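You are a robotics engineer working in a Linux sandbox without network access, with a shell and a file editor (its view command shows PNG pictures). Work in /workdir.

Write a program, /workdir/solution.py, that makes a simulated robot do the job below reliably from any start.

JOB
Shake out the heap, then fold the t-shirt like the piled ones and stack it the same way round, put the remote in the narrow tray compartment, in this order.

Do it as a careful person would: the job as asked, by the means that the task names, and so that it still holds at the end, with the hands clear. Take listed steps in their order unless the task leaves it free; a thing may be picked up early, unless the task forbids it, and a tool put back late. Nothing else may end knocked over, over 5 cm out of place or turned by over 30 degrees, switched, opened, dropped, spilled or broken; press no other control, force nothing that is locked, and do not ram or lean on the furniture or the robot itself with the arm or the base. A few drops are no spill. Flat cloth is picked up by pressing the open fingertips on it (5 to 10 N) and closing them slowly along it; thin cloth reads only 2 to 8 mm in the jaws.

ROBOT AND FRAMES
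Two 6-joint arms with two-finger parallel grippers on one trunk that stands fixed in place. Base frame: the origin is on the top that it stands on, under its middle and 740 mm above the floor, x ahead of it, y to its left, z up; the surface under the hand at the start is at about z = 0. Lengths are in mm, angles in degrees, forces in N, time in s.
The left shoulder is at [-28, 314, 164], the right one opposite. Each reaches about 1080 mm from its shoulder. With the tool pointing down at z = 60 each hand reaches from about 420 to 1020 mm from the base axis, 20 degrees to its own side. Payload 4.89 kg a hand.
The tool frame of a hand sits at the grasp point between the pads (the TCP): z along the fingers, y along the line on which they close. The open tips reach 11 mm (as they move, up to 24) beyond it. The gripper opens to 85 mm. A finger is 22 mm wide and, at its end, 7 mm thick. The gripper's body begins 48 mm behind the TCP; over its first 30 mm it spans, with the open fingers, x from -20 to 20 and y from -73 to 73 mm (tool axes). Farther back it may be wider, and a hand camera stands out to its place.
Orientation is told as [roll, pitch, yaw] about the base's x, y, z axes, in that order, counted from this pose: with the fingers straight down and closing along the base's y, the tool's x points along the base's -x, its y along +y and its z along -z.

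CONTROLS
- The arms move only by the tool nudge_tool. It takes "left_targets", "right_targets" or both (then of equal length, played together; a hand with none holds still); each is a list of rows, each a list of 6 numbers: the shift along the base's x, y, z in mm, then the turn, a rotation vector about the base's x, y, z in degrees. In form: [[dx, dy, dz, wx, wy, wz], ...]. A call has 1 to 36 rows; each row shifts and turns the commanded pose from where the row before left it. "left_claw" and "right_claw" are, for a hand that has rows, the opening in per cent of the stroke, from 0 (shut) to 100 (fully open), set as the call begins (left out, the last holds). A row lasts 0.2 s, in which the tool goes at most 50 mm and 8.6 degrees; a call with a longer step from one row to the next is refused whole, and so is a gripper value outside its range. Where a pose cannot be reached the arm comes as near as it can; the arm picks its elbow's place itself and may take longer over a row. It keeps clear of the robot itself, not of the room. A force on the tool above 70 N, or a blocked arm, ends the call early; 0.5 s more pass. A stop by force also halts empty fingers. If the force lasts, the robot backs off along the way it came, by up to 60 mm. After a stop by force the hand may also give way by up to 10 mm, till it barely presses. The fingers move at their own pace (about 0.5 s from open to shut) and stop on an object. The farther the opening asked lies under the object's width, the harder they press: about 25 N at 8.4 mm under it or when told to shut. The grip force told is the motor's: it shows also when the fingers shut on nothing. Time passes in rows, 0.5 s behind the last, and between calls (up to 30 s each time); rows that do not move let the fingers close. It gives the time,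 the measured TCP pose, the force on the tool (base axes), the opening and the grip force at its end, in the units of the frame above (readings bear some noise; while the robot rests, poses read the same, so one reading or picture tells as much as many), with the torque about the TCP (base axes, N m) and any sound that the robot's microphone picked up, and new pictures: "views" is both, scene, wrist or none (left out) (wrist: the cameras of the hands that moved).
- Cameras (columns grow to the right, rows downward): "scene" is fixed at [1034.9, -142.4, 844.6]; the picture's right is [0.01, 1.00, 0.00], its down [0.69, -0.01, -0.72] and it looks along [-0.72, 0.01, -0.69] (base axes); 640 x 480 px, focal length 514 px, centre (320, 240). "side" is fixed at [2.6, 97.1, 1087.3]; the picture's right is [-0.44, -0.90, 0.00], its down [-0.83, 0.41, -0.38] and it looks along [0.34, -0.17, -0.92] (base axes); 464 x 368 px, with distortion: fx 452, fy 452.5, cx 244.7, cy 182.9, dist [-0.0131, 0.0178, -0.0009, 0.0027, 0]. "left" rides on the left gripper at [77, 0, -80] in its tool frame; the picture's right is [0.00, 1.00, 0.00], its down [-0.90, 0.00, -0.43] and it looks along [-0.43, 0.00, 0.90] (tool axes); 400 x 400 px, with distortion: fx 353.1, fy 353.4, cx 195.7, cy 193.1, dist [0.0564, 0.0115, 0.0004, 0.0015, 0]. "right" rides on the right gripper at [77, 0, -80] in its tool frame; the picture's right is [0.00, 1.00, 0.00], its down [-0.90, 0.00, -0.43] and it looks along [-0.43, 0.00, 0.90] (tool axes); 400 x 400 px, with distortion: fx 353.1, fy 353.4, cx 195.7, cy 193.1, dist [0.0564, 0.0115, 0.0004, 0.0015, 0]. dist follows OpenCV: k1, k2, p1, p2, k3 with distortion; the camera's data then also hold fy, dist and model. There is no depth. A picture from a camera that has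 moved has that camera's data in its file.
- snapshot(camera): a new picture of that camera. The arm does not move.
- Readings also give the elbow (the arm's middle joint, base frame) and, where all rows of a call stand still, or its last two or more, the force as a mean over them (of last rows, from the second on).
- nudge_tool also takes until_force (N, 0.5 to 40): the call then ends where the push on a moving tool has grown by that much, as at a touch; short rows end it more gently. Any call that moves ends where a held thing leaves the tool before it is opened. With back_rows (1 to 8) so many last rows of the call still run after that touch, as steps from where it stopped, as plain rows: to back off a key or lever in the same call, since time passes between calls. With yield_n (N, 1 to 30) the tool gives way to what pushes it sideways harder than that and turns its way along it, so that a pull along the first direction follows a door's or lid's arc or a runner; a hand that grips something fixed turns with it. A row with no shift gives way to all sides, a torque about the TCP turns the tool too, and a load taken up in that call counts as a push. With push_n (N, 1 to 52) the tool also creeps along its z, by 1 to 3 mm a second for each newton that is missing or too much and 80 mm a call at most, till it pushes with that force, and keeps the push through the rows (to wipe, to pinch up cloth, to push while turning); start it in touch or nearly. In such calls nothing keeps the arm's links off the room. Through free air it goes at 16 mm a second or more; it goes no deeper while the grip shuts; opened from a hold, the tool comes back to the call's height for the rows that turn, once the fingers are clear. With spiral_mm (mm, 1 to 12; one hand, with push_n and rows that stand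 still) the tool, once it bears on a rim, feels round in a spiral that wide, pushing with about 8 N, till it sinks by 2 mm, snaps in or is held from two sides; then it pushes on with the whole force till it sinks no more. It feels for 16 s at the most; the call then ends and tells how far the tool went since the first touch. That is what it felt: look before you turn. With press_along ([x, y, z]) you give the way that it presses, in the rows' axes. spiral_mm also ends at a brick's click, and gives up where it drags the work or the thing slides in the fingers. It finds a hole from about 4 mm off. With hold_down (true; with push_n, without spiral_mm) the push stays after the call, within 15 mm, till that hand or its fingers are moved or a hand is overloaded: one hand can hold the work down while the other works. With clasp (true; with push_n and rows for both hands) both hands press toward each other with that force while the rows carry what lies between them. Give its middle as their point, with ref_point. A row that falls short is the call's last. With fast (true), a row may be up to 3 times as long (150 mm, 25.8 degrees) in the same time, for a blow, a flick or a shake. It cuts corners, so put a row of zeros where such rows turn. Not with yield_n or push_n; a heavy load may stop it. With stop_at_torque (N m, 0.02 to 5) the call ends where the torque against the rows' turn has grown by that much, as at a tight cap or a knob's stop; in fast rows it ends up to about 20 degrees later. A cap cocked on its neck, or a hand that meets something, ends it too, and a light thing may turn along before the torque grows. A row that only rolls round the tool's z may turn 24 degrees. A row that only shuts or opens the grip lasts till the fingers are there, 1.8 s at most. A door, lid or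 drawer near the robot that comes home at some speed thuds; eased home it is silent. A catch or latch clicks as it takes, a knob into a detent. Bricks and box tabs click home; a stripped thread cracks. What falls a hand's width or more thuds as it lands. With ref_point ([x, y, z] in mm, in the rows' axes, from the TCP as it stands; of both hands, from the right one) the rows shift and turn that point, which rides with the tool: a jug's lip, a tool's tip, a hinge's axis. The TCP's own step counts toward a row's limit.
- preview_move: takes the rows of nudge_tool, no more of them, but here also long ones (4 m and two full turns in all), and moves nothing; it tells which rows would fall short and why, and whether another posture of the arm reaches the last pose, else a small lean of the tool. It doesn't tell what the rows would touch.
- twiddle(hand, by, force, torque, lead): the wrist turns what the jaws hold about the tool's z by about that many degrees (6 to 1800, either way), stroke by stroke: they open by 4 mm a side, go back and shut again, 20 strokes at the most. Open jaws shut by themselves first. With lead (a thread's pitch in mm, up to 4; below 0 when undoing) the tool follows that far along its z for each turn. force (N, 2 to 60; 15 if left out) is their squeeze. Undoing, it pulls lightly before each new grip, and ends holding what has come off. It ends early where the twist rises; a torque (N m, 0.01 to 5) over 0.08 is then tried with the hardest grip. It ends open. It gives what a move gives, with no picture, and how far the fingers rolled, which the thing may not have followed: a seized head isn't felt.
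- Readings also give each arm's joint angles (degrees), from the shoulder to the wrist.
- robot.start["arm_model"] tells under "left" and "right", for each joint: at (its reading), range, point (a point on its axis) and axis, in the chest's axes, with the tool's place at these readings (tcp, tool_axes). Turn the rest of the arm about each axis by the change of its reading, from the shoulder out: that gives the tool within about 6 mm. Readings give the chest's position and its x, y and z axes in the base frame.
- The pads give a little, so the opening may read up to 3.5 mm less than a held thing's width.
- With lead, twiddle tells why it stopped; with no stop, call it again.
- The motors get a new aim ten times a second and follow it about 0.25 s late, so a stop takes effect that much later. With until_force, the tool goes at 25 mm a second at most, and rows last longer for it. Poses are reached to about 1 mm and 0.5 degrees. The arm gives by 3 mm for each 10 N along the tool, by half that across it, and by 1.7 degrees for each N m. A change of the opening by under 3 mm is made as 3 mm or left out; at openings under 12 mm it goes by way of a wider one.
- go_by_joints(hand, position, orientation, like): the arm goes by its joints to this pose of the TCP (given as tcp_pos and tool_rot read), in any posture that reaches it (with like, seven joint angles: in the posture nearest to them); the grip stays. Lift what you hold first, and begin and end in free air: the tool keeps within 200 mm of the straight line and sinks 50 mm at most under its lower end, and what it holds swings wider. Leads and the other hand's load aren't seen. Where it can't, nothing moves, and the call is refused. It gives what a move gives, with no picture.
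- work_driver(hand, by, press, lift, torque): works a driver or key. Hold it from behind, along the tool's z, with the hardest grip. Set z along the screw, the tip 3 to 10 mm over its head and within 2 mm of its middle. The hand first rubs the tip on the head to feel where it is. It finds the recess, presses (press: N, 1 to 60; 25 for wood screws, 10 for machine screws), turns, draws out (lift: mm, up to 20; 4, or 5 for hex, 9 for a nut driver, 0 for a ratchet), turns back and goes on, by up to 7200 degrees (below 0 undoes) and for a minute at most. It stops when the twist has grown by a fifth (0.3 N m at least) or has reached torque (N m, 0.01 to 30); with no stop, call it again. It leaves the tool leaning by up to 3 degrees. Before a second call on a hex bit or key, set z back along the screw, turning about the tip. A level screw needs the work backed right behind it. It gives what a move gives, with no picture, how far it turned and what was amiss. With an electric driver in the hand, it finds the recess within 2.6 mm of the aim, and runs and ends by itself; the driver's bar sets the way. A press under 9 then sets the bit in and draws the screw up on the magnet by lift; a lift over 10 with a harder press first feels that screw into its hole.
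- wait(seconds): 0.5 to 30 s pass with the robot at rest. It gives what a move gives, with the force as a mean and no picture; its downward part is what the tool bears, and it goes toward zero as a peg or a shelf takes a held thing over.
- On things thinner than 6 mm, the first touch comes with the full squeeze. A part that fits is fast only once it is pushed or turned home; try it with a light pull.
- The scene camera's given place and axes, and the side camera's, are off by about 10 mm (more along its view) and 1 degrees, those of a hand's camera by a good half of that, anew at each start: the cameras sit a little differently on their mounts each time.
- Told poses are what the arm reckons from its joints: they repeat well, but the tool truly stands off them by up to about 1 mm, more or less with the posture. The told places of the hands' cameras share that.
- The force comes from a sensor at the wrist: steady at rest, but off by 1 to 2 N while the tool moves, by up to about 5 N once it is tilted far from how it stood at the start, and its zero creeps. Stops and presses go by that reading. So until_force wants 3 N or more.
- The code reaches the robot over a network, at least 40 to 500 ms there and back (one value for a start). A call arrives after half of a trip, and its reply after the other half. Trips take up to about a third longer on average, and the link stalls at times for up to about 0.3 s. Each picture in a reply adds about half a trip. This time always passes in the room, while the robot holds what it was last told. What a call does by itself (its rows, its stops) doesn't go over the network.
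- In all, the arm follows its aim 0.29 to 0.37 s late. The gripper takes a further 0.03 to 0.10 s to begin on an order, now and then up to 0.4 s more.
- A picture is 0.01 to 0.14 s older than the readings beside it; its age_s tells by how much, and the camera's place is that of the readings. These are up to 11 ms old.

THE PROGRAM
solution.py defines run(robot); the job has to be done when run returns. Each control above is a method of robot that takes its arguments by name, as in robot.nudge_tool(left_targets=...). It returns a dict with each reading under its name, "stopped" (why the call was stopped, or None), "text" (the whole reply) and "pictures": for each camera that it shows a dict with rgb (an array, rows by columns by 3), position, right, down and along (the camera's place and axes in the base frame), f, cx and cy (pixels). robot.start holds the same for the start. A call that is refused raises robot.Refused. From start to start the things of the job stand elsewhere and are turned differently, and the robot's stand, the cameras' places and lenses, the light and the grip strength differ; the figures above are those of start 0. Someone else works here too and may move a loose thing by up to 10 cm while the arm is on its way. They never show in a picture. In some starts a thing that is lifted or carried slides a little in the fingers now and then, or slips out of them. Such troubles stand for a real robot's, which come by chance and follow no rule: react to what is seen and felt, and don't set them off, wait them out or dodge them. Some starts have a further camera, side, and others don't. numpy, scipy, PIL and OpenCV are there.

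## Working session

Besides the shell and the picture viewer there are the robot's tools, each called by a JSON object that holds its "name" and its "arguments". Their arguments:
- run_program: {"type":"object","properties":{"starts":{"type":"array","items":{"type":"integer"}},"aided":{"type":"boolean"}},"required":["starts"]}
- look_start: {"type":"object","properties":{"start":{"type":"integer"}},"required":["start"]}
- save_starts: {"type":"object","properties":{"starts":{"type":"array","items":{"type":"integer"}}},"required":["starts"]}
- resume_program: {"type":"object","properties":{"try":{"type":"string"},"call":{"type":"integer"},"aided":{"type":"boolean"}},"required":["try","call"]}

Start 0 reads:
t: 0.0
left_tcp_pos: [387.4, -27.4, 339.6]
left_tool_rot: [0.1, 0.0, 0.1]
left_wrist_force: [0.0, 0.0, 0.0]
left_torque: [0.0, 0.0, 0.0]
left_opening: 85.1
left_grip_force: 0.0
left_joint angles: [39.9, 6.3, 0.0, 84.5, 90.7, 90.1, 39.9]
left_elbow: [91.0, 385.0, 587.0]
right_tcp_pos: [457.9, -413.0, 276.5]
right_tool_rot: [0.0, 0.0, 0.0]
right_wrist_force: [0.0, 0.0, 0.0]
right_torque: [0.0, 0.0, 0.0]
right_opening: 85.1
right_grip_force: 0.1
right_joint angles: [-18.7, -15.5, 0.0, 113.6, 98.1, 90.0, -18.7]
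right_elbow: [-45.0, -377.0, 574.0]
chest position: [-0.0, 0.2, 164.1]
chest axes: [[1.0, 0.0, 0.0], [0.0, 1.0, 0.0], [0.0, 0.0, 1.0]]
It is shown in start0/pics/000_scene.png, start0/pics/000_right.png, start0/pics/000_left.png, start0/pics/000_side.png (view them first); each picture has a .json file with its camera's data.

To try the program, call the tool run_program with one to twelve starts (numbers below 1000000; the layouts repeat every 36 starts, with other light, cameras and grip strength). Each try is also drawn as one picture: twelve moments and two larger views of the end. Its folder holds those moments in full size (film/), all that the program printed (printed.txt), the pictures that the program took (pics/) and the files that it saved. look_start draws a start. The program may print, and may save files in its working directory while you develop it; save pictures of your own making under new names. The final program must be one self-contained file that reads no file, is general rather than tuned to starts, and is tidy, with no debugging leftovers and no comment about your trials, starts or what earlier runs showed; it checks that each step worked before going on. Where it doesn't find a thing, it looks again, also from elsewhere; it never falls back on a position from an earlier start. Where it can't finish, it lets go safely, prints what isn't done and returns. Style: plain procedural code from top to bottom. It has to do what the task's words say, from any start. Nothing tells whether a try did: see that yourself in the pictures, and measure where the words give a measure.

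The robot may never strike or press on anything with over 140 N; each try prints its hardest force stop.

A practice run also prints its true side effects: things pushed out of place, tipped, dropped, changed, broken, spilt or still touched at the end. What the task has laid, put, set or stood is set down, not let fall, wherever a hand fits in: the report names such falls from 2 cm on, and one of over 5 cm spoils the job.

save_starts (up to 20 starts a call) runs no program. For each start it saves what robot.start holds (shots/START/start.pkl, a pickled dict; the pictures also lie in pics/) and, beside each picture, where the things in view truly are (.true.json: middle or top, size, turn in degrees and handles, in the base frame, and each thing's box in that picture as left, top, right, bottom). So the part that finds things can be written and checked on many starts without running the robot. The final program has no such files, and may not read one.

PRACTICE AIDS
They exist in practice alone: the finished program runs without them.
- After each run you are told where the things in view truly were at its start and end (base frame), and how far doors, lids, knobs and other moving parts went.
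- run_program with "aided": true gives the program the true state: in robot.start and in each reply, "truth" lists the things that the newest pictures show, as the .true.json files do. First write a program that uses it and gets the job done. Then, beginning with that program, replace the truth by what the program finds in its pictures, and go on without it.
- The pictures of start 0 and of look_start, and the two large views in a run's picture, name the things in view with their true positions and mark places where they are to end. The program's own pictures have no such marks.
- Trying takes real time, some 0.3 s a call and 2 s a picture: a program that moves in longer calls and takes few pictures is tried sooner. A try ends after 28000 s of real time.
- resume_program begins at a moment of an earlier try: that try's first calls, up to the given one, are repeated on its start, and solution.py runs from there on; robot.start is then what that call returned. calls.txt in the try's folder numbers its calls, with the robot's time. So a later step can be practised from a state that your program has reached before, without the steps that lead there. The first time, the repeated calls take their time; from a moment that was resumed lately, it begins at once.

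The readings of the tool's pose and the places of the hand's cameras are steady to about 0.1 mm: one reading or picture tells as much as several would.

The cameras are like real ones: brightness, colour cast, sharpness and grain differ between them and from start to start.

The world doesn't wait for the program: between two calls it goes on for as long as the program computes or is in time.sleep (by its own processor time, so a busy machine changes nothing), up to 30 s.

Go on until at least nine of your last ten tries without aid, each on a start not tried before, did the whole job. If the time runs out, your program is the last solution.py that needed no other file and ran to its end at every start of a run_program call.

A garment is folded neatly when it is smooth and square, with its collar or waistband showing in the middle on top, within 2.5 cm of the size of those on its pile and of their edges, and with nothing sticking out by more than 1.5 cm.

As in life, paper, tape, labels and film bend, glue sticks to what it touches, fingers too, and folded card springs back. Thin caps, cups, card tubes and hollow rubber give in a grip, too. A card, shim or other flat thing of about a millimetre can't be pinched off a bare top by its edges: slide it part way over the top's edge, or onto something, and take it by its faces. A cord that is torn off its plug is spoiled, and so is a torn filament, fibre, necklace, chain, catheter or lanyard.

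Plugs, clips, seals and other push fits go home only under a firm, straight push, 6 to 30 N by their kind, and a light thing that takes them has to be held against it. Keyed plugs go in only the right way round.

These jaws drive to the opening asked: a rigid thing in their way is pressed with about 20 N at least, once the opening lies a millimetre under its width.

```bash
cd /workdir; ls -laR . | head -60; nproc; free -g; python3 -V; pip list 2>/dev/null
```

```text
.:
total 16
drwxr-xr-x  4 agent agent 4096 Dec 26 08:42 .
drwxr-xr-x 22 root  root  4096 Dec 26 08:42 ..
drwxr-xr-x  2 agent agent 4096 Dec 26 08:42 pics
drwxr-xr-x  3 agent agent 4096 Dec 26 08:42 start0

./pics:
total 8
drwxr-xr-x 2 agent agent 4096 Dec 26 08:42 .
drwxr-xr-x 4 agent agent 4096 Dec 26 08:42 ..

./start0:
total 12
drwxr-xr-x 3 agent agent 4096 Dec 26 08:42 .
drwxr-xr-x 4 agent agent 4096 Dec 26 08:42 ..
drwxr-xr-x 2 agent agent 4096 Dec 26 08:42 pics

./start0/pics:
total 1040
drwxr-xr-x 2 agent agent   4096 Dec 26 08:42 .
drwxr-xr-x 3 agent agent   4096 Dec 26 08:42 ..
-rw-r--r-- 1 agent agent    268 Jan  1  1970 000_left.json
-rw-r--r-- 1 agent agent 163725 Jan  1  1970 000_left.png
-rw-r--r-- 1 agent agent    269 Jan  1  1970 000_right.json
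-rw-r--r-- 1 agent agent 199454 Jan  1  1970 000_right.png
-rw-r--r-- 1 agent agent    196 Jan  1  1970 000_scene.json
-rw-r--r-- 1 agent agent 416739 Jan  1  1970 000_scene.png
-rw-r--r-- 1 agent agent    272 Jan  1  1970 000_side.json
-rw-r--r-- 1 agent agent 254962 Jan  1  1970 000_side.png
2
               total        used        free      shared  buff/cache   available
Mem:               3           0           3           0           0           3
Swap:              0           0           0
Python 3.13.15
```

View /workdir/start0/pics/000_scene.png

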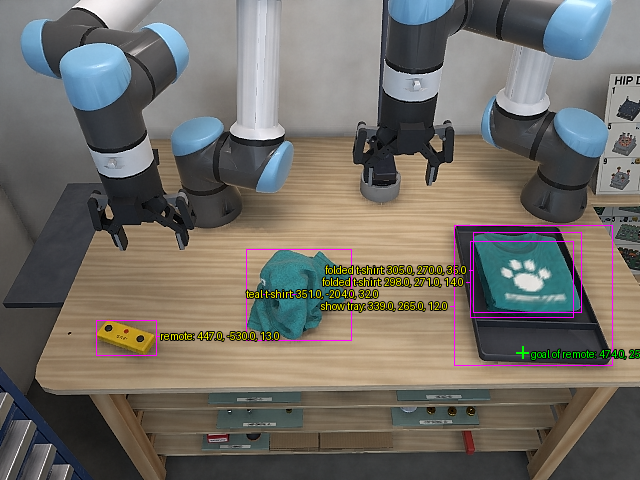

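View /workdir/start0/pics/000_side.png

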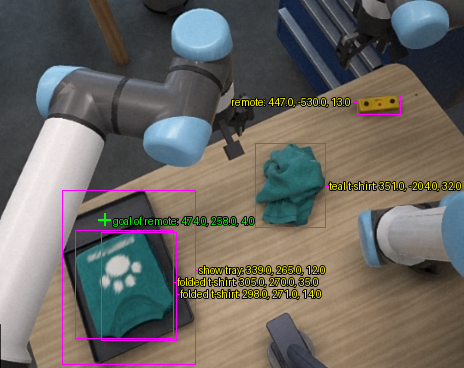

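View /workdir/start0/pics/000_left.png

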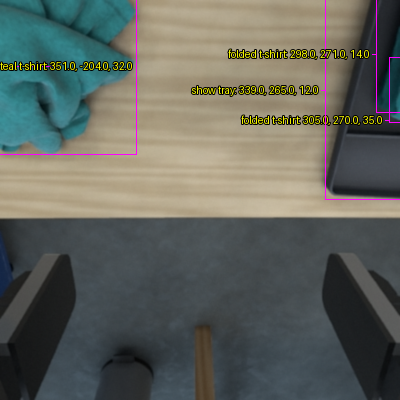

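View /workdir/start0/pics/000_right.png

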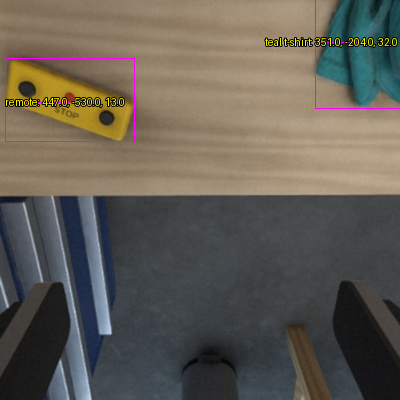

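{"name": "save_starts", "arguments": {"starts": [0,1,2,3,4,5,6,7,8,9,10,11,12,13,14,15,16,17,18,19]}}

```text
shots/0: start.pkl, pics/000_scene.true.json, pics/000_right.true.json, pics/000_left.true.json, pics/000_side.true.json
shots/1: start.pkl, pics/000_scene.true.json, pics/000_right.true.json, pics/000_left.true.json, pics/000_side.true.json
shots/2: start.pkl, pics/000_scene.true.json, pics/000_right.true.json, pics/000_left.true.json, pics/000_side.true.json
shots/3: start.pkl, pics/000_scene.true.json, pics/000_right.true.json, pics/000_left.true.json, pics/000_side.true.json
shots/4: start.pkl, pics/000_scene.true.json, pics/000_right.true.json, pics/000_left.true.json, pics/000_side.true.json
shots/5: start.pkl, pics/000_scene.true.json, pics/000_right.true.json, pics/000_left.true.json, pics/000_side.true.json
shots/6: start.pkl, pics/000_scene.true.json, pics/000_right.true.json, pics/000_left.true.json, pics/000_side.true.json
shots/7: start.pkl, pics/000_scene.true.json, pics/000_right.true.json, pics/000_left.true.json, pics/000_side.true.json
shots/8: start.pkl, pics/000_scene.true.json, pics/000_right.true.json, pics/000_left.true.json, pics/000_side.true.json
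shots/9: start.pkl, pics/000_scene.true.json, pics/000_right.true.json, pics/000_left.true.json, pics/000_side.true.json
shots/10: start.pkl, pics/000_scene.true.json, pics/000_right.true.json, pics/000_left.true.json, pics/000_side.true.json
shots/11: start.pkl, pics/000_scene.true.json, pics/000_right.true.json, pics/000_left.true.json, pics/000_side.true.json
shots/12: start.pkl, pics/000_scene.true.json, pics/000_right.true.json, pics/000_left.true.json, pics/000_side.true.json
shots/13: start.pkl, pics/000_scene.true.json, pics/000_right.true.json, pics/000_left.true.json, pics/000_side.true.json
shots/14: start.pkl, pics/000_scene.true.json, pics/000_right.true.json, pics/000_left.true.json, pics/000_side.true.json
shots/15: start.pkl, pics/000_scene.true.json, pics/000_right.true.json, pics/000_left.true.json, pics/000_side.true.json
shots/16: start.pkl, pics/000_scene.true.json, pics/000_right.true.json, pics/000_left.true.json, pics/000_side.true.json
shots/17: start.pkl, pics/000_scene.true.json, pics/000_right.true.json, pics/000_left.true.json, pics/000_side.true.json
shots/18: start.pkl, pics/000_scene.true.json, pics/000_right.true.json, pics/000_left.true.json, pics/000_side.true.json
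shots/19: start.pkl, pics/000_scene.true.json, pics/000_right.true.json, pics/000_left.true.json, pics/000_side.true.json
```

```bash
cd /workdir; cat start0/pics/*.json; python3 -c "
import numpy, scipy, cv2, PIL; print(numpy.__version__, scipy.__version__, cv2.__version__, PIL.__version__)"; python3 -c "import matplotlib" ; python3 -c "import mujoco"; which gcc g++ cc
```

```text
{"position": [310.8, -27.9, 418.9], "right": [-0.0018, 1.0, 0.0034], "down": [0.9022, 0.0002, 0.4314], "along": [0.4314, 0.0039, -0.9022], "f": 353.1, "cx": 195.7, "cy": 193.1, "fy": 353.4, "dist": [0.0564, 0.0115, 0.0004, 0.0015, 0], "model": "radial", "age_s": 0.14}{"position": [381.0, -413.8, 356.1], "right": [-0.0003, 1.0, 0.0025], "down": [0.9024, -0.0008, 0.431], "along": [0.431, 0.0024, -0.9024], "f": 353.1, "cx": 195.7, "cy": 193.1, "fy": 353.4, "dist": [0.0564, 0.0115, 0.0004, 0.0015, 0], "model": "radial", "age_s": 0.127}{"position": [1034.9, -142.4, 844.6], "right": [0.0146, 0.9999, 0.0], "down": [0.6895, -0.0101, -0.7242], "along": [-0.7242, 0.0106, -0.6896], "f": 514.2, "cx": 320.0, "cy": 240.0, "age_s": 0.118}{"position": [2.6, 97.1, 1087.3], "right": [-0.4447, -0.8957, 0.0], "down": [-0.827, 0.4106, -0.3839], "along": [0.3439, -0.1707, -0.9234], "f": 452.0, "cx": 244.7, "cy": 182.9, "fy": 452.5, "dist": [-0.0131, 0.0178, -0.0009, 0.0027, 0], "model": "radial", "age_s": 0.122}2.3.5 1.16.1 4.12.0 12.3.0Traceback (most recent call last):
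  File "<string>", line 1, in <module>
    import matplotlib
ModuleNotFoundError: No module named 'matplotlib'
which: no gcc in (/usr/local/sbin:/usr/local/bin:/usr/sbin:/usr/bin:/sbin:/bin)
which: no g++ in (/usr/local/sbin:/usr/local/bin:/usr/sbin:/usr/bin:/sbin:/bin)
which: no cc in (/usr/local/sbin:/usr/local/bin:/usr/sbin:/usr/bin:/sbin:/bin)
```

{"name": "save_starts", "arguments": {"starts": [20,21,22,23,24,25,26,27,28,29,30,31,32,33,34,35]}}

```text
shots/20: start.pkl, pics/000_scene.true.json, pics/000_right.true.json, pics/000_left.true.json, pics/000_side.true.json
shots/21: start.pkl, pics/000_scene.true.json, pics/000_right.true.json, pics/000_left.true.json, pics/000_side.true.json
shots/22: start.pkl, pics/000_scene.true.json, pics/000_right.true.json, pics/000_left.true.json, pics/000_side.true.json
shots/23: start.pkl, pics/000_scene.true.json, pics/000_right.true.json, pics/000_left.true.json, pics/000_side.true.json
shots/24: start.pkl, pics/000_scene.true.json, pics/000_right.true.json, pics/000_left.true.json, pics/000_side.true.json
shots/25: start.pkl, pics/000_scene.true.json, pics/000_right.true.json, pics/000_left.true.json, pics/000_side.true.json
shots/26: start.pkl, pics/000_scene.true.json, pics/000_right.true.json, pics/000_left.true.json, pics/000_side.true.json
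shots/27: start.pkl, pics/000_scene.true.json, pics/000_right.true.json, pics/000_left.true.json, pics/000_side.true.json
shots/28: start.pkl, pics/000_scene.true.json, pics/000_right.true.json, pics/000_left.true.json, pics/000_side.true.json
shots/29: start.pkl, pics/000_scene.true.json, pics/000_right.true.json, pics/000_left.true.json, pics/000_side.true.json
shots/30: start.pkl, pics/000_scene.true.json, pics/000_right.true.json, pics/000_left.true.json, pics/000_side.true.json
shots/31: start.pkl, pics/000_scene.true.json, pics/000_right.true.json, pics/000_left.true.json, pics/000_side.true.json
shots/32: start.pkl, pics/000_scene.true.json, pics/000_right.true.json, pics/000_left.true.json, pics/000_side.true.json
shots/33: start.pkl, pics/000_scene.true.json, pics/000_right.true.json, pics/000_left.true.json, pics/000_side.true.json
shots/34: start.pkl, pics/000_scene.true.json, pics/000_right.true.json, pics/000_left.true.json, pics/000_side.true.json
shots/35: start.pkl, pics/000_scene.true.json, pics/000_right.true.json, pics/000_left.true.json, pics/000_side.true.json
```

```bash
cd /workdir; ls shots/0 shots/0/pics; cat shots/0/pics/000_scene.true.json; echo; python3 -c "
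import pickle
d=pickle.load(open('shots/0/start.pkl','rb'))
for k,v in d.items():
    if k=='pictures':
        for c,p in v.items(): print(c,{a:(b if a!='rgb' else b.shape) for a,b in p.items()})
    else: print(k,':',v)
"
```

```text
shots/0:
pics
start.pkl

shots/0/pics:
000_left.json
000_left.png
000_left.true.json
000_right.json
000_right.png
000_right.true.json
000_scene.json
000_scene.png
000_scene.true.json
000_side.json
000_side.png
000_side.true.json
{"time_s": 0.0, "things": [{"name": "teal t-shirt", "centre": [351.0, -204.0, 32.0], "corners": [[455.0, -206.0, 11.0], [301.0, -90.0, 12.0], [242.0, -184.0, 5.0], [424.0, -301.0, 4.0]], "top_z": 108.0, "own_corners": [[436.0, -189.0, 2.0], [359.0, -208.0, 1.0], [303.0, -106.0, 1.0], [408.0, -278.0, 1.0]], "lies_open": 0.2, "neck": [261.0, -177.0, 2.0], "box": [246, 249, 351, 340]}, {"name": "remote", "centre": [447.0, -530.0, 13.0], "size": [110.0, 40.0, 25.0], "yaw": 69.0, "tilt": 0, "foot_top_z": [0.0, 25.0], "box": [96, 320, 156, 355]}, {"name": "narrow tray compartment", "top": [474.0, 258.0, 4.0], "size": [220.0, 70.0], "yaw": 87.0}, {"name": "folded t-shirt", "centre": [305.0, 270.0, 35.0], "size": [189.0, 229.0, 21.0], "yaw": 88.0, "tilt": 0, "foot_top_z": [25.0, 46.0], "box": [473, 232, 581, 312]}, {"name": "show tray", "centre": [339.0, 265.0, 12.0], "size": [235.0, 350.0, 24.0], "yaw": 87.0, "tilt": 0, "foot_top_z": [0.0, 24.0], "box": [454, 225, 612, 365]}, {"name": "folded t-shirt", "centre": [298.0, 271.0, 14.0], "size": [189.0, 229.0, 21.0], "yaw": 86.0, "tilt": 0, "foot_top_z": [2.0, 26.0], "box": [470, 241, 573, 317]}]}
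stopped : None
text : t: 0.0
left_tcp_pos: [387.4, -27.4, 339.6]
left_tool_rot: [0.1, 0.0, 0.1]
left_wrist_force: [0.0, 0.0, 0.0]
left_torque: [0.0, 0.0, 0.0]
left_opening: 85.1
left_grip_force: 0.0
left_joint angles: [39.9, 6.3, 0.0, 84.5, 90.7, 90.1, 39.9]
left_elbow: [91.0, 385.0, 587.0]
right_tcp_pos: [457.9, -413.0, 276.5]
right_tool_rot: [0.0, 0.0, 0.0]
right_wrist_force: [0.0, 0.0, 0.0]
right_torque: [0.0, 0.0, 0.0]
right_opening: 85.1
right_grip_force: 0.1
right_joint angles: [-18.7, -15.5, 0.0, 113.6, 98.1, 90.0, -18.7]
right_elbow: [-45.0, -377.0, 574.0]
chest position: [-0.0, 0.2, 164.1]
chest axes: [[1.0, 0.0, 0.0], [0.0, 1.0, 0.0], [0.0, 0.0, 1.0]]
t : 0.0
left_tcp_pos : [387.4, -27.4, 339.6]
left_tool_rot : [0.1, 0.0, 0.1]
left_wrist_force : [0.0, 0.0, 0.0]
left_torque : [0.0, 0.0, 0.0]
left_opening : 85.1
left_grip_force : 0.0
left_joint angles : [39.9, 6.3, 0.0, 84.5, 90.7, 90.1, 39.9]
left_elbow : [91.0, 385.0, 587.0]
right_tcp_pos : [457.9, -413.0, 276.5]
right_tool_rot : [0.0, 0.0, 0.0]
right_wrist_force : [0.0, 0.0, 0.0]
right_torque : [0.0, 0.0, 0.0]
right_opening : 85.1
right_grip_force : 0.1
right_joint angles : [-18.7, -15.5, 0.0, 113.6, 98.1, 90.0, -18.7]
right_elbow : [-45.0, -377.0, 574.0]
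chest position : [-0.0, 0.2, 164.1]
chest axes : [[1.0, 0.0, 0.0], [0.0, 1.0, 0.0], [0.0, 0.0, 1.0]]
scene {'position': array([1034.9, -142.4,  844.6]), 'right': array([0.0146, 0.9999, 0.    ]), 'down': array([ 0.6895, -0.0101, -0.7242]), 'along': array([-0.7242,  0.0106, -0.6896]), 'f': 514.2, 'cx': 320.0, 'cy': 240.0, 'age_s': 0.118, 'rgb': (480, 640, 3)}
right {'position': array([ 381. , -413.8,  356.1]), 'right': array([-3.0e-04,  1.0e+00,  2.5e-03]), 'down': array([ 9.024e-01, -8.000e-04,  4.310e-01]), 'along': array([ 0.431 ,  0.0024, -0.9024]), 'f': 353.1, 'cx': 195.7, 'cy': 193.1, 'fy': 353.4, 'dist': array([0.0564, 0.0115, 0.0004, 0.0015, 0.    ]), 'model': 'radial', 'age_s': 0.127, 'rgb': (400, 400, 3)}
left {'position': array([310.8, -27.9, 418.9]), 'right': array([-0.0018,  1.    ,  0.0034]), 'down': array([9.022e-01, 2.000e-04, 4.314e-01]), 'along': array([ 0.4314,  0.0039, -0.9022]), 'f': 353.1, 'cx': 195.7, 'cy': 193.1, 'fy': 353.4, 'dist': array([0.0564, 0.0115, 0.0004, 0.0015, 0.    ]), 'model': 'radial', 'age_s': 0.14, 'rgb': (400, 400, 3)}
side {'position': array([   2.6,   97.1, 1087.3]), 'right': array([-0.4447, -0.8957,  0.    ]), 'down': array([-0.827 ,  0.4106, -0.3839]), 'along': array([ 0.3439, -0.1707, -0.9234]), 'f': 452.0, 'cx': 244.7, 'cy': 182.9, 'fy': 452.5, 'dist': array([-0.0131,  0.0178, -0.0009,  0.0027,  0.    ]), 'model': 'radial', 'age_s': 0.122, 'rgb': (368, 464, 3)}
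arm_model : {'left': {'at': [39.86, 6.26, 0.0, 84.47, 90.67, 90.07, 39.92], 'range': [[-170.0, 170.0], [-95.0, 112.0], [0.0, 0.0], [2.0, 164.0], [-66.0, 273.0], [-170.0, 170.0], [-175.0, 175.0]], 'point': [[60.0, 420.0, 0.0], [-28.4, 314.1, 0.0], [-28.4, 314.1, 0.0], [91.1, 384.9, 422.5], [392.0, 133.7, 417.6], [310.6, 36.2, 417.6], [387.3, -27.7, 317.5]], 'axis': [[0.0, 0.0, -1.0], [0.6409, 0.7676, 0.0], [0.0, 0.0, 0.0], [0.6409, 0.7676, 0.0], [-0.6409, -0.7676, 0.0], [0.7676, -0.6409, -0.001], [0.0, -0.0016, 1.0]], 'slides': [False, False, False, False, False, False, False], 'tcp': [387.3, -27.5, 175.4], 'tool_axes': [[-1.0, -0.001, 0.0], [-0.001, 1.0, 0.0016], [0.0, 0.0016, -1.0]]}, 'right': {'at': [-18.68, -15.46, 0.0, 113.55, 98.07, 89.97, -18.66], 'range': [[-170.0, 170.0], [-95.0, 112.0], [0.0, 0.0], [2.0, 164.0], [-66.0, 273.0], [-170.0, 170.0], [-175.0, 175.0]], 'point': [[60.0, -420.0, 0.0], [104.2, -289.3, 0.0], [104.2, -289.3, 0.0], [-45.1, -377.1, 409.7], [322.6, -501.4, 354.5], [363.2, -381.1, 354.5], [458.0, -413.1, 254.4]], 'axis': [[0.0, 0.0, 1.0], [0.3203, 0.9473, 0.0], [0.0, 0.0, 0.0], [0.3203, 0.9473, 0.0], [-0.3203, -0.9473, 0.0], [-0.9473, 0.3203, 0.0003], [-0.0002, 0.0006, -1.0]], 'slides': [False, False, False, False, False, False, False], 'tcp': [457.9, -413.0, 112.4], 'tool_axes': [[-1.0, 0.0005, 0.0002], [0.0005, 1.0, 0.0006], [-0.0002, 0.0006, -1.0]]}}
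```

```bash
cd /workdir; mkdir -p tools viz; cat > tools/mont.py <<'E'
import sys, numpy as np, cv2
def mont(files, out, cols=3, w=640, labels=None):
    ims=[]
    for i,f in enumerate(files):
        im=cv2.imread(f) if isinstance(f,str) else f
        if im is None: im=np.zeros((10,10,3),np.uint8)
        s=w/im.shape[1]; im=cv2.resize(im,None,fx=s,fy=s,interpolation=cv2.INTER_AREA if s<1 else cv2.INTER_CUBIC)
        t=labels[i] if labels else (f[-28:] if isinstance(f,str) else str(i))
        cv2.putText(im,t,(3,14),0,0.45,(0,0,0),3);cv2.putText(im,t,(3,14),0,0.45,(0,255,255),1)
        ims.append(im)
    h=max(i.shape[0] for i in ims); rows=(len(ims)+cols-1)//cols
    M=np.zeros((rows*h,cols*w,3),np.uint8)
    for k,im in enumerate(ims):
        M[k//cols*h:k//cols*h+im.shape[0],k%cols*w:k%cols*w+im.shape[1]]=im[:,:w]
    cv2.imwrite(out,M)
if __name__=='__main__':
    mont(sys.argv[4:],sys.argv[1],int(sys.argv[2]),int(sys.argv[3]))
E
for k in 0 1 2; do python3 tools/mont.py viz/m$k.png 4 500 $(for i in $(seq $((k*12)) $((k*12+11))); do echo shots/$i/pics/000_scene.png; done); done
python3 - <<'E'
import json,pickle,numpy as np
for i in range(36):
    d=pickle.load(open(f'shots/{i}/start.pkl','rb'))
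    T={}
    for c in d['pictures']:
        for t in json.load(open(f'shots/{i}/pics/000_{c}.true.json'))['things']:
            T[(t['name'],tuple(t.get('centre',t.get('top'))))]=t
    s=''
    for (n,c),t in T.items():
        s+=f" | {n[:14]} {[int(x) for x in c]} {[int(x) for x in t.get('size',[])]} {t.get('yaw','')}"
    print(i,list(d['pictures']).count('side'),d['pictures']['scene']['position'].round(),s)
E
```

```text
0 1 [1035. -142.  845.]  | teal t-shirt [351, -204, 32] []  | remote [447, -530, 13] [110, 40, 25] 69.0 | narrow tray co [474, 258, 4] [220, 70] 87.0 | folded t-shirt [305, 270, 35] [189, 229, 21] 88.0 | show tray [339, 265, 12] [235, 350, 24] 87.0 | folded t-shirt [298, 271, 14] [189, 229, 21] 86.0
1 1 [1450. -692.  941.]  | teal t-shirt [353, -186, 32] []  | remote [473, -537, 13] [110, 40, 25] 67.0 | narrow tray co [462, 220, 4] [220, 70] 93.0 | shop rag [717, -972, 221] []  | folded t-shirt [293, 213, 35] [189, 229, 21] 94.0 | show tray [328, 212, 12] [235, 350, 24] 93.0 | folded t-shirt [283, 208, 14] [189, 229, 21] 92.0
2 1 [ 934. -272.  932.]  | teal t-shirt [353, -186, 32] []  | remote [469, -542, 13] [110, 40, 25] 83.0 | narrow tray co [451, 226, 4] [220, 70] 76.0
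3 1 [1253.  100. 1070.]  | teal t-shirt [349, -181, 32] []  | remote [411, -495, 13] [110, 40, 25] 102.0 | narrow tray co [487, 232, 4] [220, 70] 86.0 | show tray [352, 242, 12] [235, 350, 24] 86.0 | folded t-shirt [318, 247, 35] [189, 229, 21] 86.0
4 1 [1123.  -92.  758.]  | teal t-shirt [355, -209, 32] []  | remote [498, -492, 13] [110, 40, 25] 104.0 | narrow tray co [470, 275, 4] [220, 70] 93.0
5 1 [1163. -176.  758.]  | teal t-shirt [353, -186, 32] []  | remote [462, -492, 13] [110, 40, 25] 126.0 | narrow tray co [483, 208, 4] [220, 70] 88.0 | folded t-shirt [314, 215, 35] [189, 229, 21] 89.0 | show tray [348, 212, 12] [235, 350, 24] 88.0 | folded t-shirt [306, 215, 14] [189, 229, 21] 87.0 | shop rag [717, -972, 221] [] 
6 1 [1190. -101.  653.]  | teal t-shirt [351, -204, 32] []  | remote [447, -535, 13] [110, 40, 25] 79.0 | narrow tray co [450, 262, 4] [220, 70] 104.0
7 1 [1095. -140.  715.]  | teal t-shirt [353, -186, 32] []  | remote [439, -484, 13] [110, 40, 25] 94.0 | narrow tray co [461, 243, 4] [220, 70] 99.0 | show tray [328, 222, 12] [235, 350, 24] 99.0 | folded t-shirt [294, 220, 35] [189, 229, 21] 99.0 | folded t-shirt [284, 210, 14] [189, 229, 21] 98.0
8 1 [ 818. -626.  821.]  | teal t-shirt [353, -186, 32] []  | remote [482, -498, 13] [110, 40, 25] 63.0 | narrow tray co [484, 206, 4] [220, 70] 88.0 | folded t-shirt [315, 215, 35] [189, 229, 21] 89.0 | show tray [349, 211, 12] [235, 350, 24] 88.0 | folded t-shirt [307, 214, 14] [189, 229, 21] 87.0
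9 1 [1089. -160.  798.]  | teal t-shirt [355, -209, 32] []  | remote [444, -527, 13] [110, 40, 25] 77.0 | narrow tray co [480, 271, 4] [220, 70] 86.0
10 1 [1507. -585.  862.]  | teal t-shirt [355, -209, 32] []  | remote [417, -517, 13] [110, 40, 25] 88.0 | narrow tray co [479, 236, 4] [220, 70] 96.0 | folded t-shirt [311, 220, 35] [189, 229, 21] 97.0 | show tray [345, 221, 12] [235, 350, 24] 96.0 | folded t-shirt [301, 212, 14] [189, 229, 21] 95.0
11 1 [1130. -294.  712.]  | teal t-shirt [355, -209, 32] []  | remote [486, -523, 13] [110, 40, 25] 105.0 | narrow tray co [473, 258, 4] [220, 70] 101.0 | folded t-shirt [306, 230, 35] [189, 229, 21] 101.0 | folded t-shirt [298, 220, 14] [189, 229, 21] 100.0 | show tray [341, 233, 12] [235, 350, 24] 101.0
12 1 [1134. -559. 1075.]  | teal t-shirt [355, -209, 32] []  | remote [435, -480, 13] [110, 40, 25] 79.0 | narrow tray co [456, 261, 4] [220, 70] 78.0 | show tray [324, 288, 12] [235, 350, 24] 78.0 | folded t-shirt [291, 298, 35] [189, 229, 21] 79.0
13 1 [ 942. -170.  925.]  | teal t-shirt [355, -209, 32] []  | remote [508, -502, 13] [110, 40, 25] 94.0 | narrow tray co [480, 231, 4] [220, 70] 97.0 | folded t-shirt [312, 213, 35] [189, 229, 21] 98.0 | show tray [346, 215, 12] [235, 350, 24] 97.0 | folded t-shirt [302, 205, 14] [189, 229, 21] 96.0
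14 1 [1053. -256.  813.]  | teal t-shirt [351, -204, 32] []  | remote [440, -481, 13] [110, 40, 25] 119.0 | narrow tray co [490, 256, 4] [220, 70] 87.0 | show tray [355, 263, 12] [235, 350, 24] 87.0
15 1 [1199.   10. 1166.]  | teal t-shirt [355, -209, 32] []  | remote [483, -488, 13] [110, 40, 25] 122.0 | narrow tray co [471, 242, 4] [220, 70] 99.0
16 1 [ 946. -135.  997.]  | teal t-shirt [351, -204, 32] []  | remote [449, -501, 13] [110, 40, 25] 95.0 | narrow tray co [469, 220, 4] [220, 70] 79.0 | folded t-shirt [304, 255, 35] [189, 229, 21] 80.0 | shop rag [717, -972, 221] []  | show tray [337, 245, 12] [235, 350, 24] 79.0 | folded t-shirt [296, 260, 14] [189, 229, 21] 78.0
17 1 [1056. -185.  928.]  | teal t-shirt [351, -204, 32] []  | remote [429, -492, 13] [110, 40, 25] 114.0 | narrow tray co [462, 254, 4] [220, 70] 99.0 | folded t-shirt [295, 229, 35] [189, 229, 21] 100.0 | show tray [329, 231, 12] [235, 350, 24] 99.0 | folded t-shirt [286, 219, 14] [189, 229, 21] 99.0
18 1 [1097. -411.  901.]  | teal t-shirt [355, -209, 32] []  | remote [454, -499, 13] [110, 40, 25] 106.0 | narrow tray co [458, 183, 4] [220, 70] 77.0 | shop rag [717, -972, 221] []  | folded t-shirt [294, 225, 35] [189, 229, 21] 77.0 | show tray [326, 214, 12] [235, 350, 24] 77.0 | folded t-shirt [286, 229, 14] [189, 229, 21] 76.0
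19 1 [1020. -830.  797.]  | teal t-shirt [349, -181, 32] []  | remote [463, -543, 13] [110, 40, 25] 114.0 | narrow tray co [458, 211, 4] [220, 70] 83.0 | shop rag [717, -972, 221] []  | show tray [324, 227, 12] [235, 350, 24] 83.0 | folded t-shirt [291, 234, 35] [189, 229, 21] 84.0
20 1 [ 882. -864.  908.]  | teal t-shirt [351, -204, 32] []  | remote [408, -540, 13] [110, 40, 25] 99.0 | narrow tray co [483, 226, 4] [220, 70] 85.0
21 1 [ 641. -841.  659.]  | teal t-shirt [351, -204, 32] []  | remote [495, -462, 13] [110, 40, 25] 73.0 | narrow tray co [496, 242, 4] [220, 70] 90.0 | show tray [361, 243, 12] [235, 350, 24] 90.0 | folded t-shirt [327, 246, 35] [189, 229, 21] 90.0 | folded t-shirt [319, 244, 14] [189, 229, 21] 89.0
22 1 [ 910. -191.  922.]  | teal t-shirt [355, -209, 32] []  | remote [476, -480, 13] [110, 40, 25] 75.0 | narrow tray co [477, 232, 4] [220, 70] 92.0 | folded t-shirt [307, 230, 35] [189, 229, 21] 92.0 | folded t-shirt [298, 227, 14] [189, 229, 21] 91.0 | show tray [342, 229, 12] [235, 350, 24] 92.0
23 1 [1246.  275. 1545.]  | teal t-shirt [355, -209, 32] []  | remote [426, -475, 13] [110, 40, 25] 57.0 | narrow tray co [457, 220, 4] [220, 70] 73.0 | show tray [328, 260, 12] [235, 350, 24] 73.0
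24 1 [1076.  -46.  876.]  | teal t-shirt [353, -186, 32] []  | remote [433, -506, 13] [110, 40, 25] 67.0 | narrow tray co [459, 224, 4] [220, 70] 92.0 | show tray [324, 219, 12] [235, 350, 24] 92.0 | folded t-shirt [290, 221, 35] [189, 229, 21] 93.0
25 1 [ 821. -884.  760.]  | teal t-shirt [349, -181, 32] []  | remote [459, -483, 13] [110, 40, 25] 54.0 | narrow tray co [454, 228, 4] [220, 70] 79.0
26 1 [994. 271. 790.]  | teal t-shirt [351, -204, 32] []  | remote [469, -538, 13] [110, 40, 25] 121.0 | narrow tray co [466, 241, 4] [220, 70] 84.0
27 1 [ 963. -679.  958.]  | teal t-shirt [355, -209, 32] []  | remote [445, -525, 13] [110, 40, 25] 130.0 | narrow tray co [482, 196, 4] [220, 70] 84.0 | shop rag [717, -972, 221] [] 
28 1 [1100. -273.  923.]  | teal t-shirt [353, -186, 32] []  | remote [406, -526, 13] [110, 40, 25] 79.0 | narrow tray co [447, 177, 4] [220, 70] 68.0 | shop rag [717, -972, 221] []  | show tray [322, 228, 12] [235, 350, 24] 68.0
29 1 [1070.  130.  745.]  | teal t-shirt [351, -204, 32] []  | remote [484, -449, 13] [110, 40, 25] 89.0 | narrow tray co [483, 209, 4] [220, 70] 91.0 | folded t-shirt [314, 209, 35] [189, 229, 21] 92.0 | show tray [348, 207, 12] [235, 350, 24] 91.0 | folded t-shirt [305, 207, 14] [189, 229, 21] 90.0
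30 1 [1543. -288.  867.]  | teal t-shirt [355, -209, 32] []  | remote [411, -520, 13] [110, 40, 25] 109.0 | narrow tray co [473, 235, 4] [220, 70] 99.0 | folded t-shirt [306, 213, 35] [189, 229, 21] 99.0 | show tray [340, 216, 12] [235, 350, 24] 99.0 | folded t-shirt [297, 204, 14] [189, 229, 21] 98.0
31 1 [1037. -893.  700.]  | teal t-shirt [353, -186, 32] []  | remote [442, -505, 13] [110, 40, 25] 110.0 | narrow tray co [471, 246, 4] [220, 70] 80.0 | shop rag [717, -972, 221] [] 
32 1 [1186. -121.  803.]  | teal t-shirt [349, -181, 32] []  | remote [490, -524, 13] [110, 40, 25] 72.0 | narrow tray co [450, 199, 4] [220, 70] 78.0 | shop rag [717, -972, 221] []  | show tray [318, 227, 12] [235, 350, 24] 78.0 | folded t-shirt [285, 236, 35] [189, 229, 21] 79.0
33 1 [876. 139. 937.]  | teal t-shirt [355, -209, 32] []  | remote [487, -488, 13] [110, 40, 25] 63.0 | narrow tray co [462, 234, 4] [220, 70] 89.0 | show tray [327, 237, 12] [235, 350, 24] 89.0 | folded t-shirt [293, 240, 35] [189, 229, 21] 90.0
34 1 [ 955. -648.  974.]  | teal t-shirt [351, -204, 32] []  | remote [399, -544, 13] [110, 40, 25] 120.0 | narrow tray co [463, 223, 4] [220, 70] 77.0 | shop rag [717, -972, 221] []  | folded t-shirt [299, 264, 35] [189, 229, 21] 78.0 | show tray [331, 254, 12] [235, 350, 24] 77.0 | folded t-shirt [292, 268, 14] [189, 229, 21] 76.0
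35 1 [980. -83. 937.]  | teal t-shirt [353, -186, 32] []  | remote [489, -539, 13] [110, 40, 25] 100.0 | narrow tray co [486, 280, 4] [220, 70] 86.0
```

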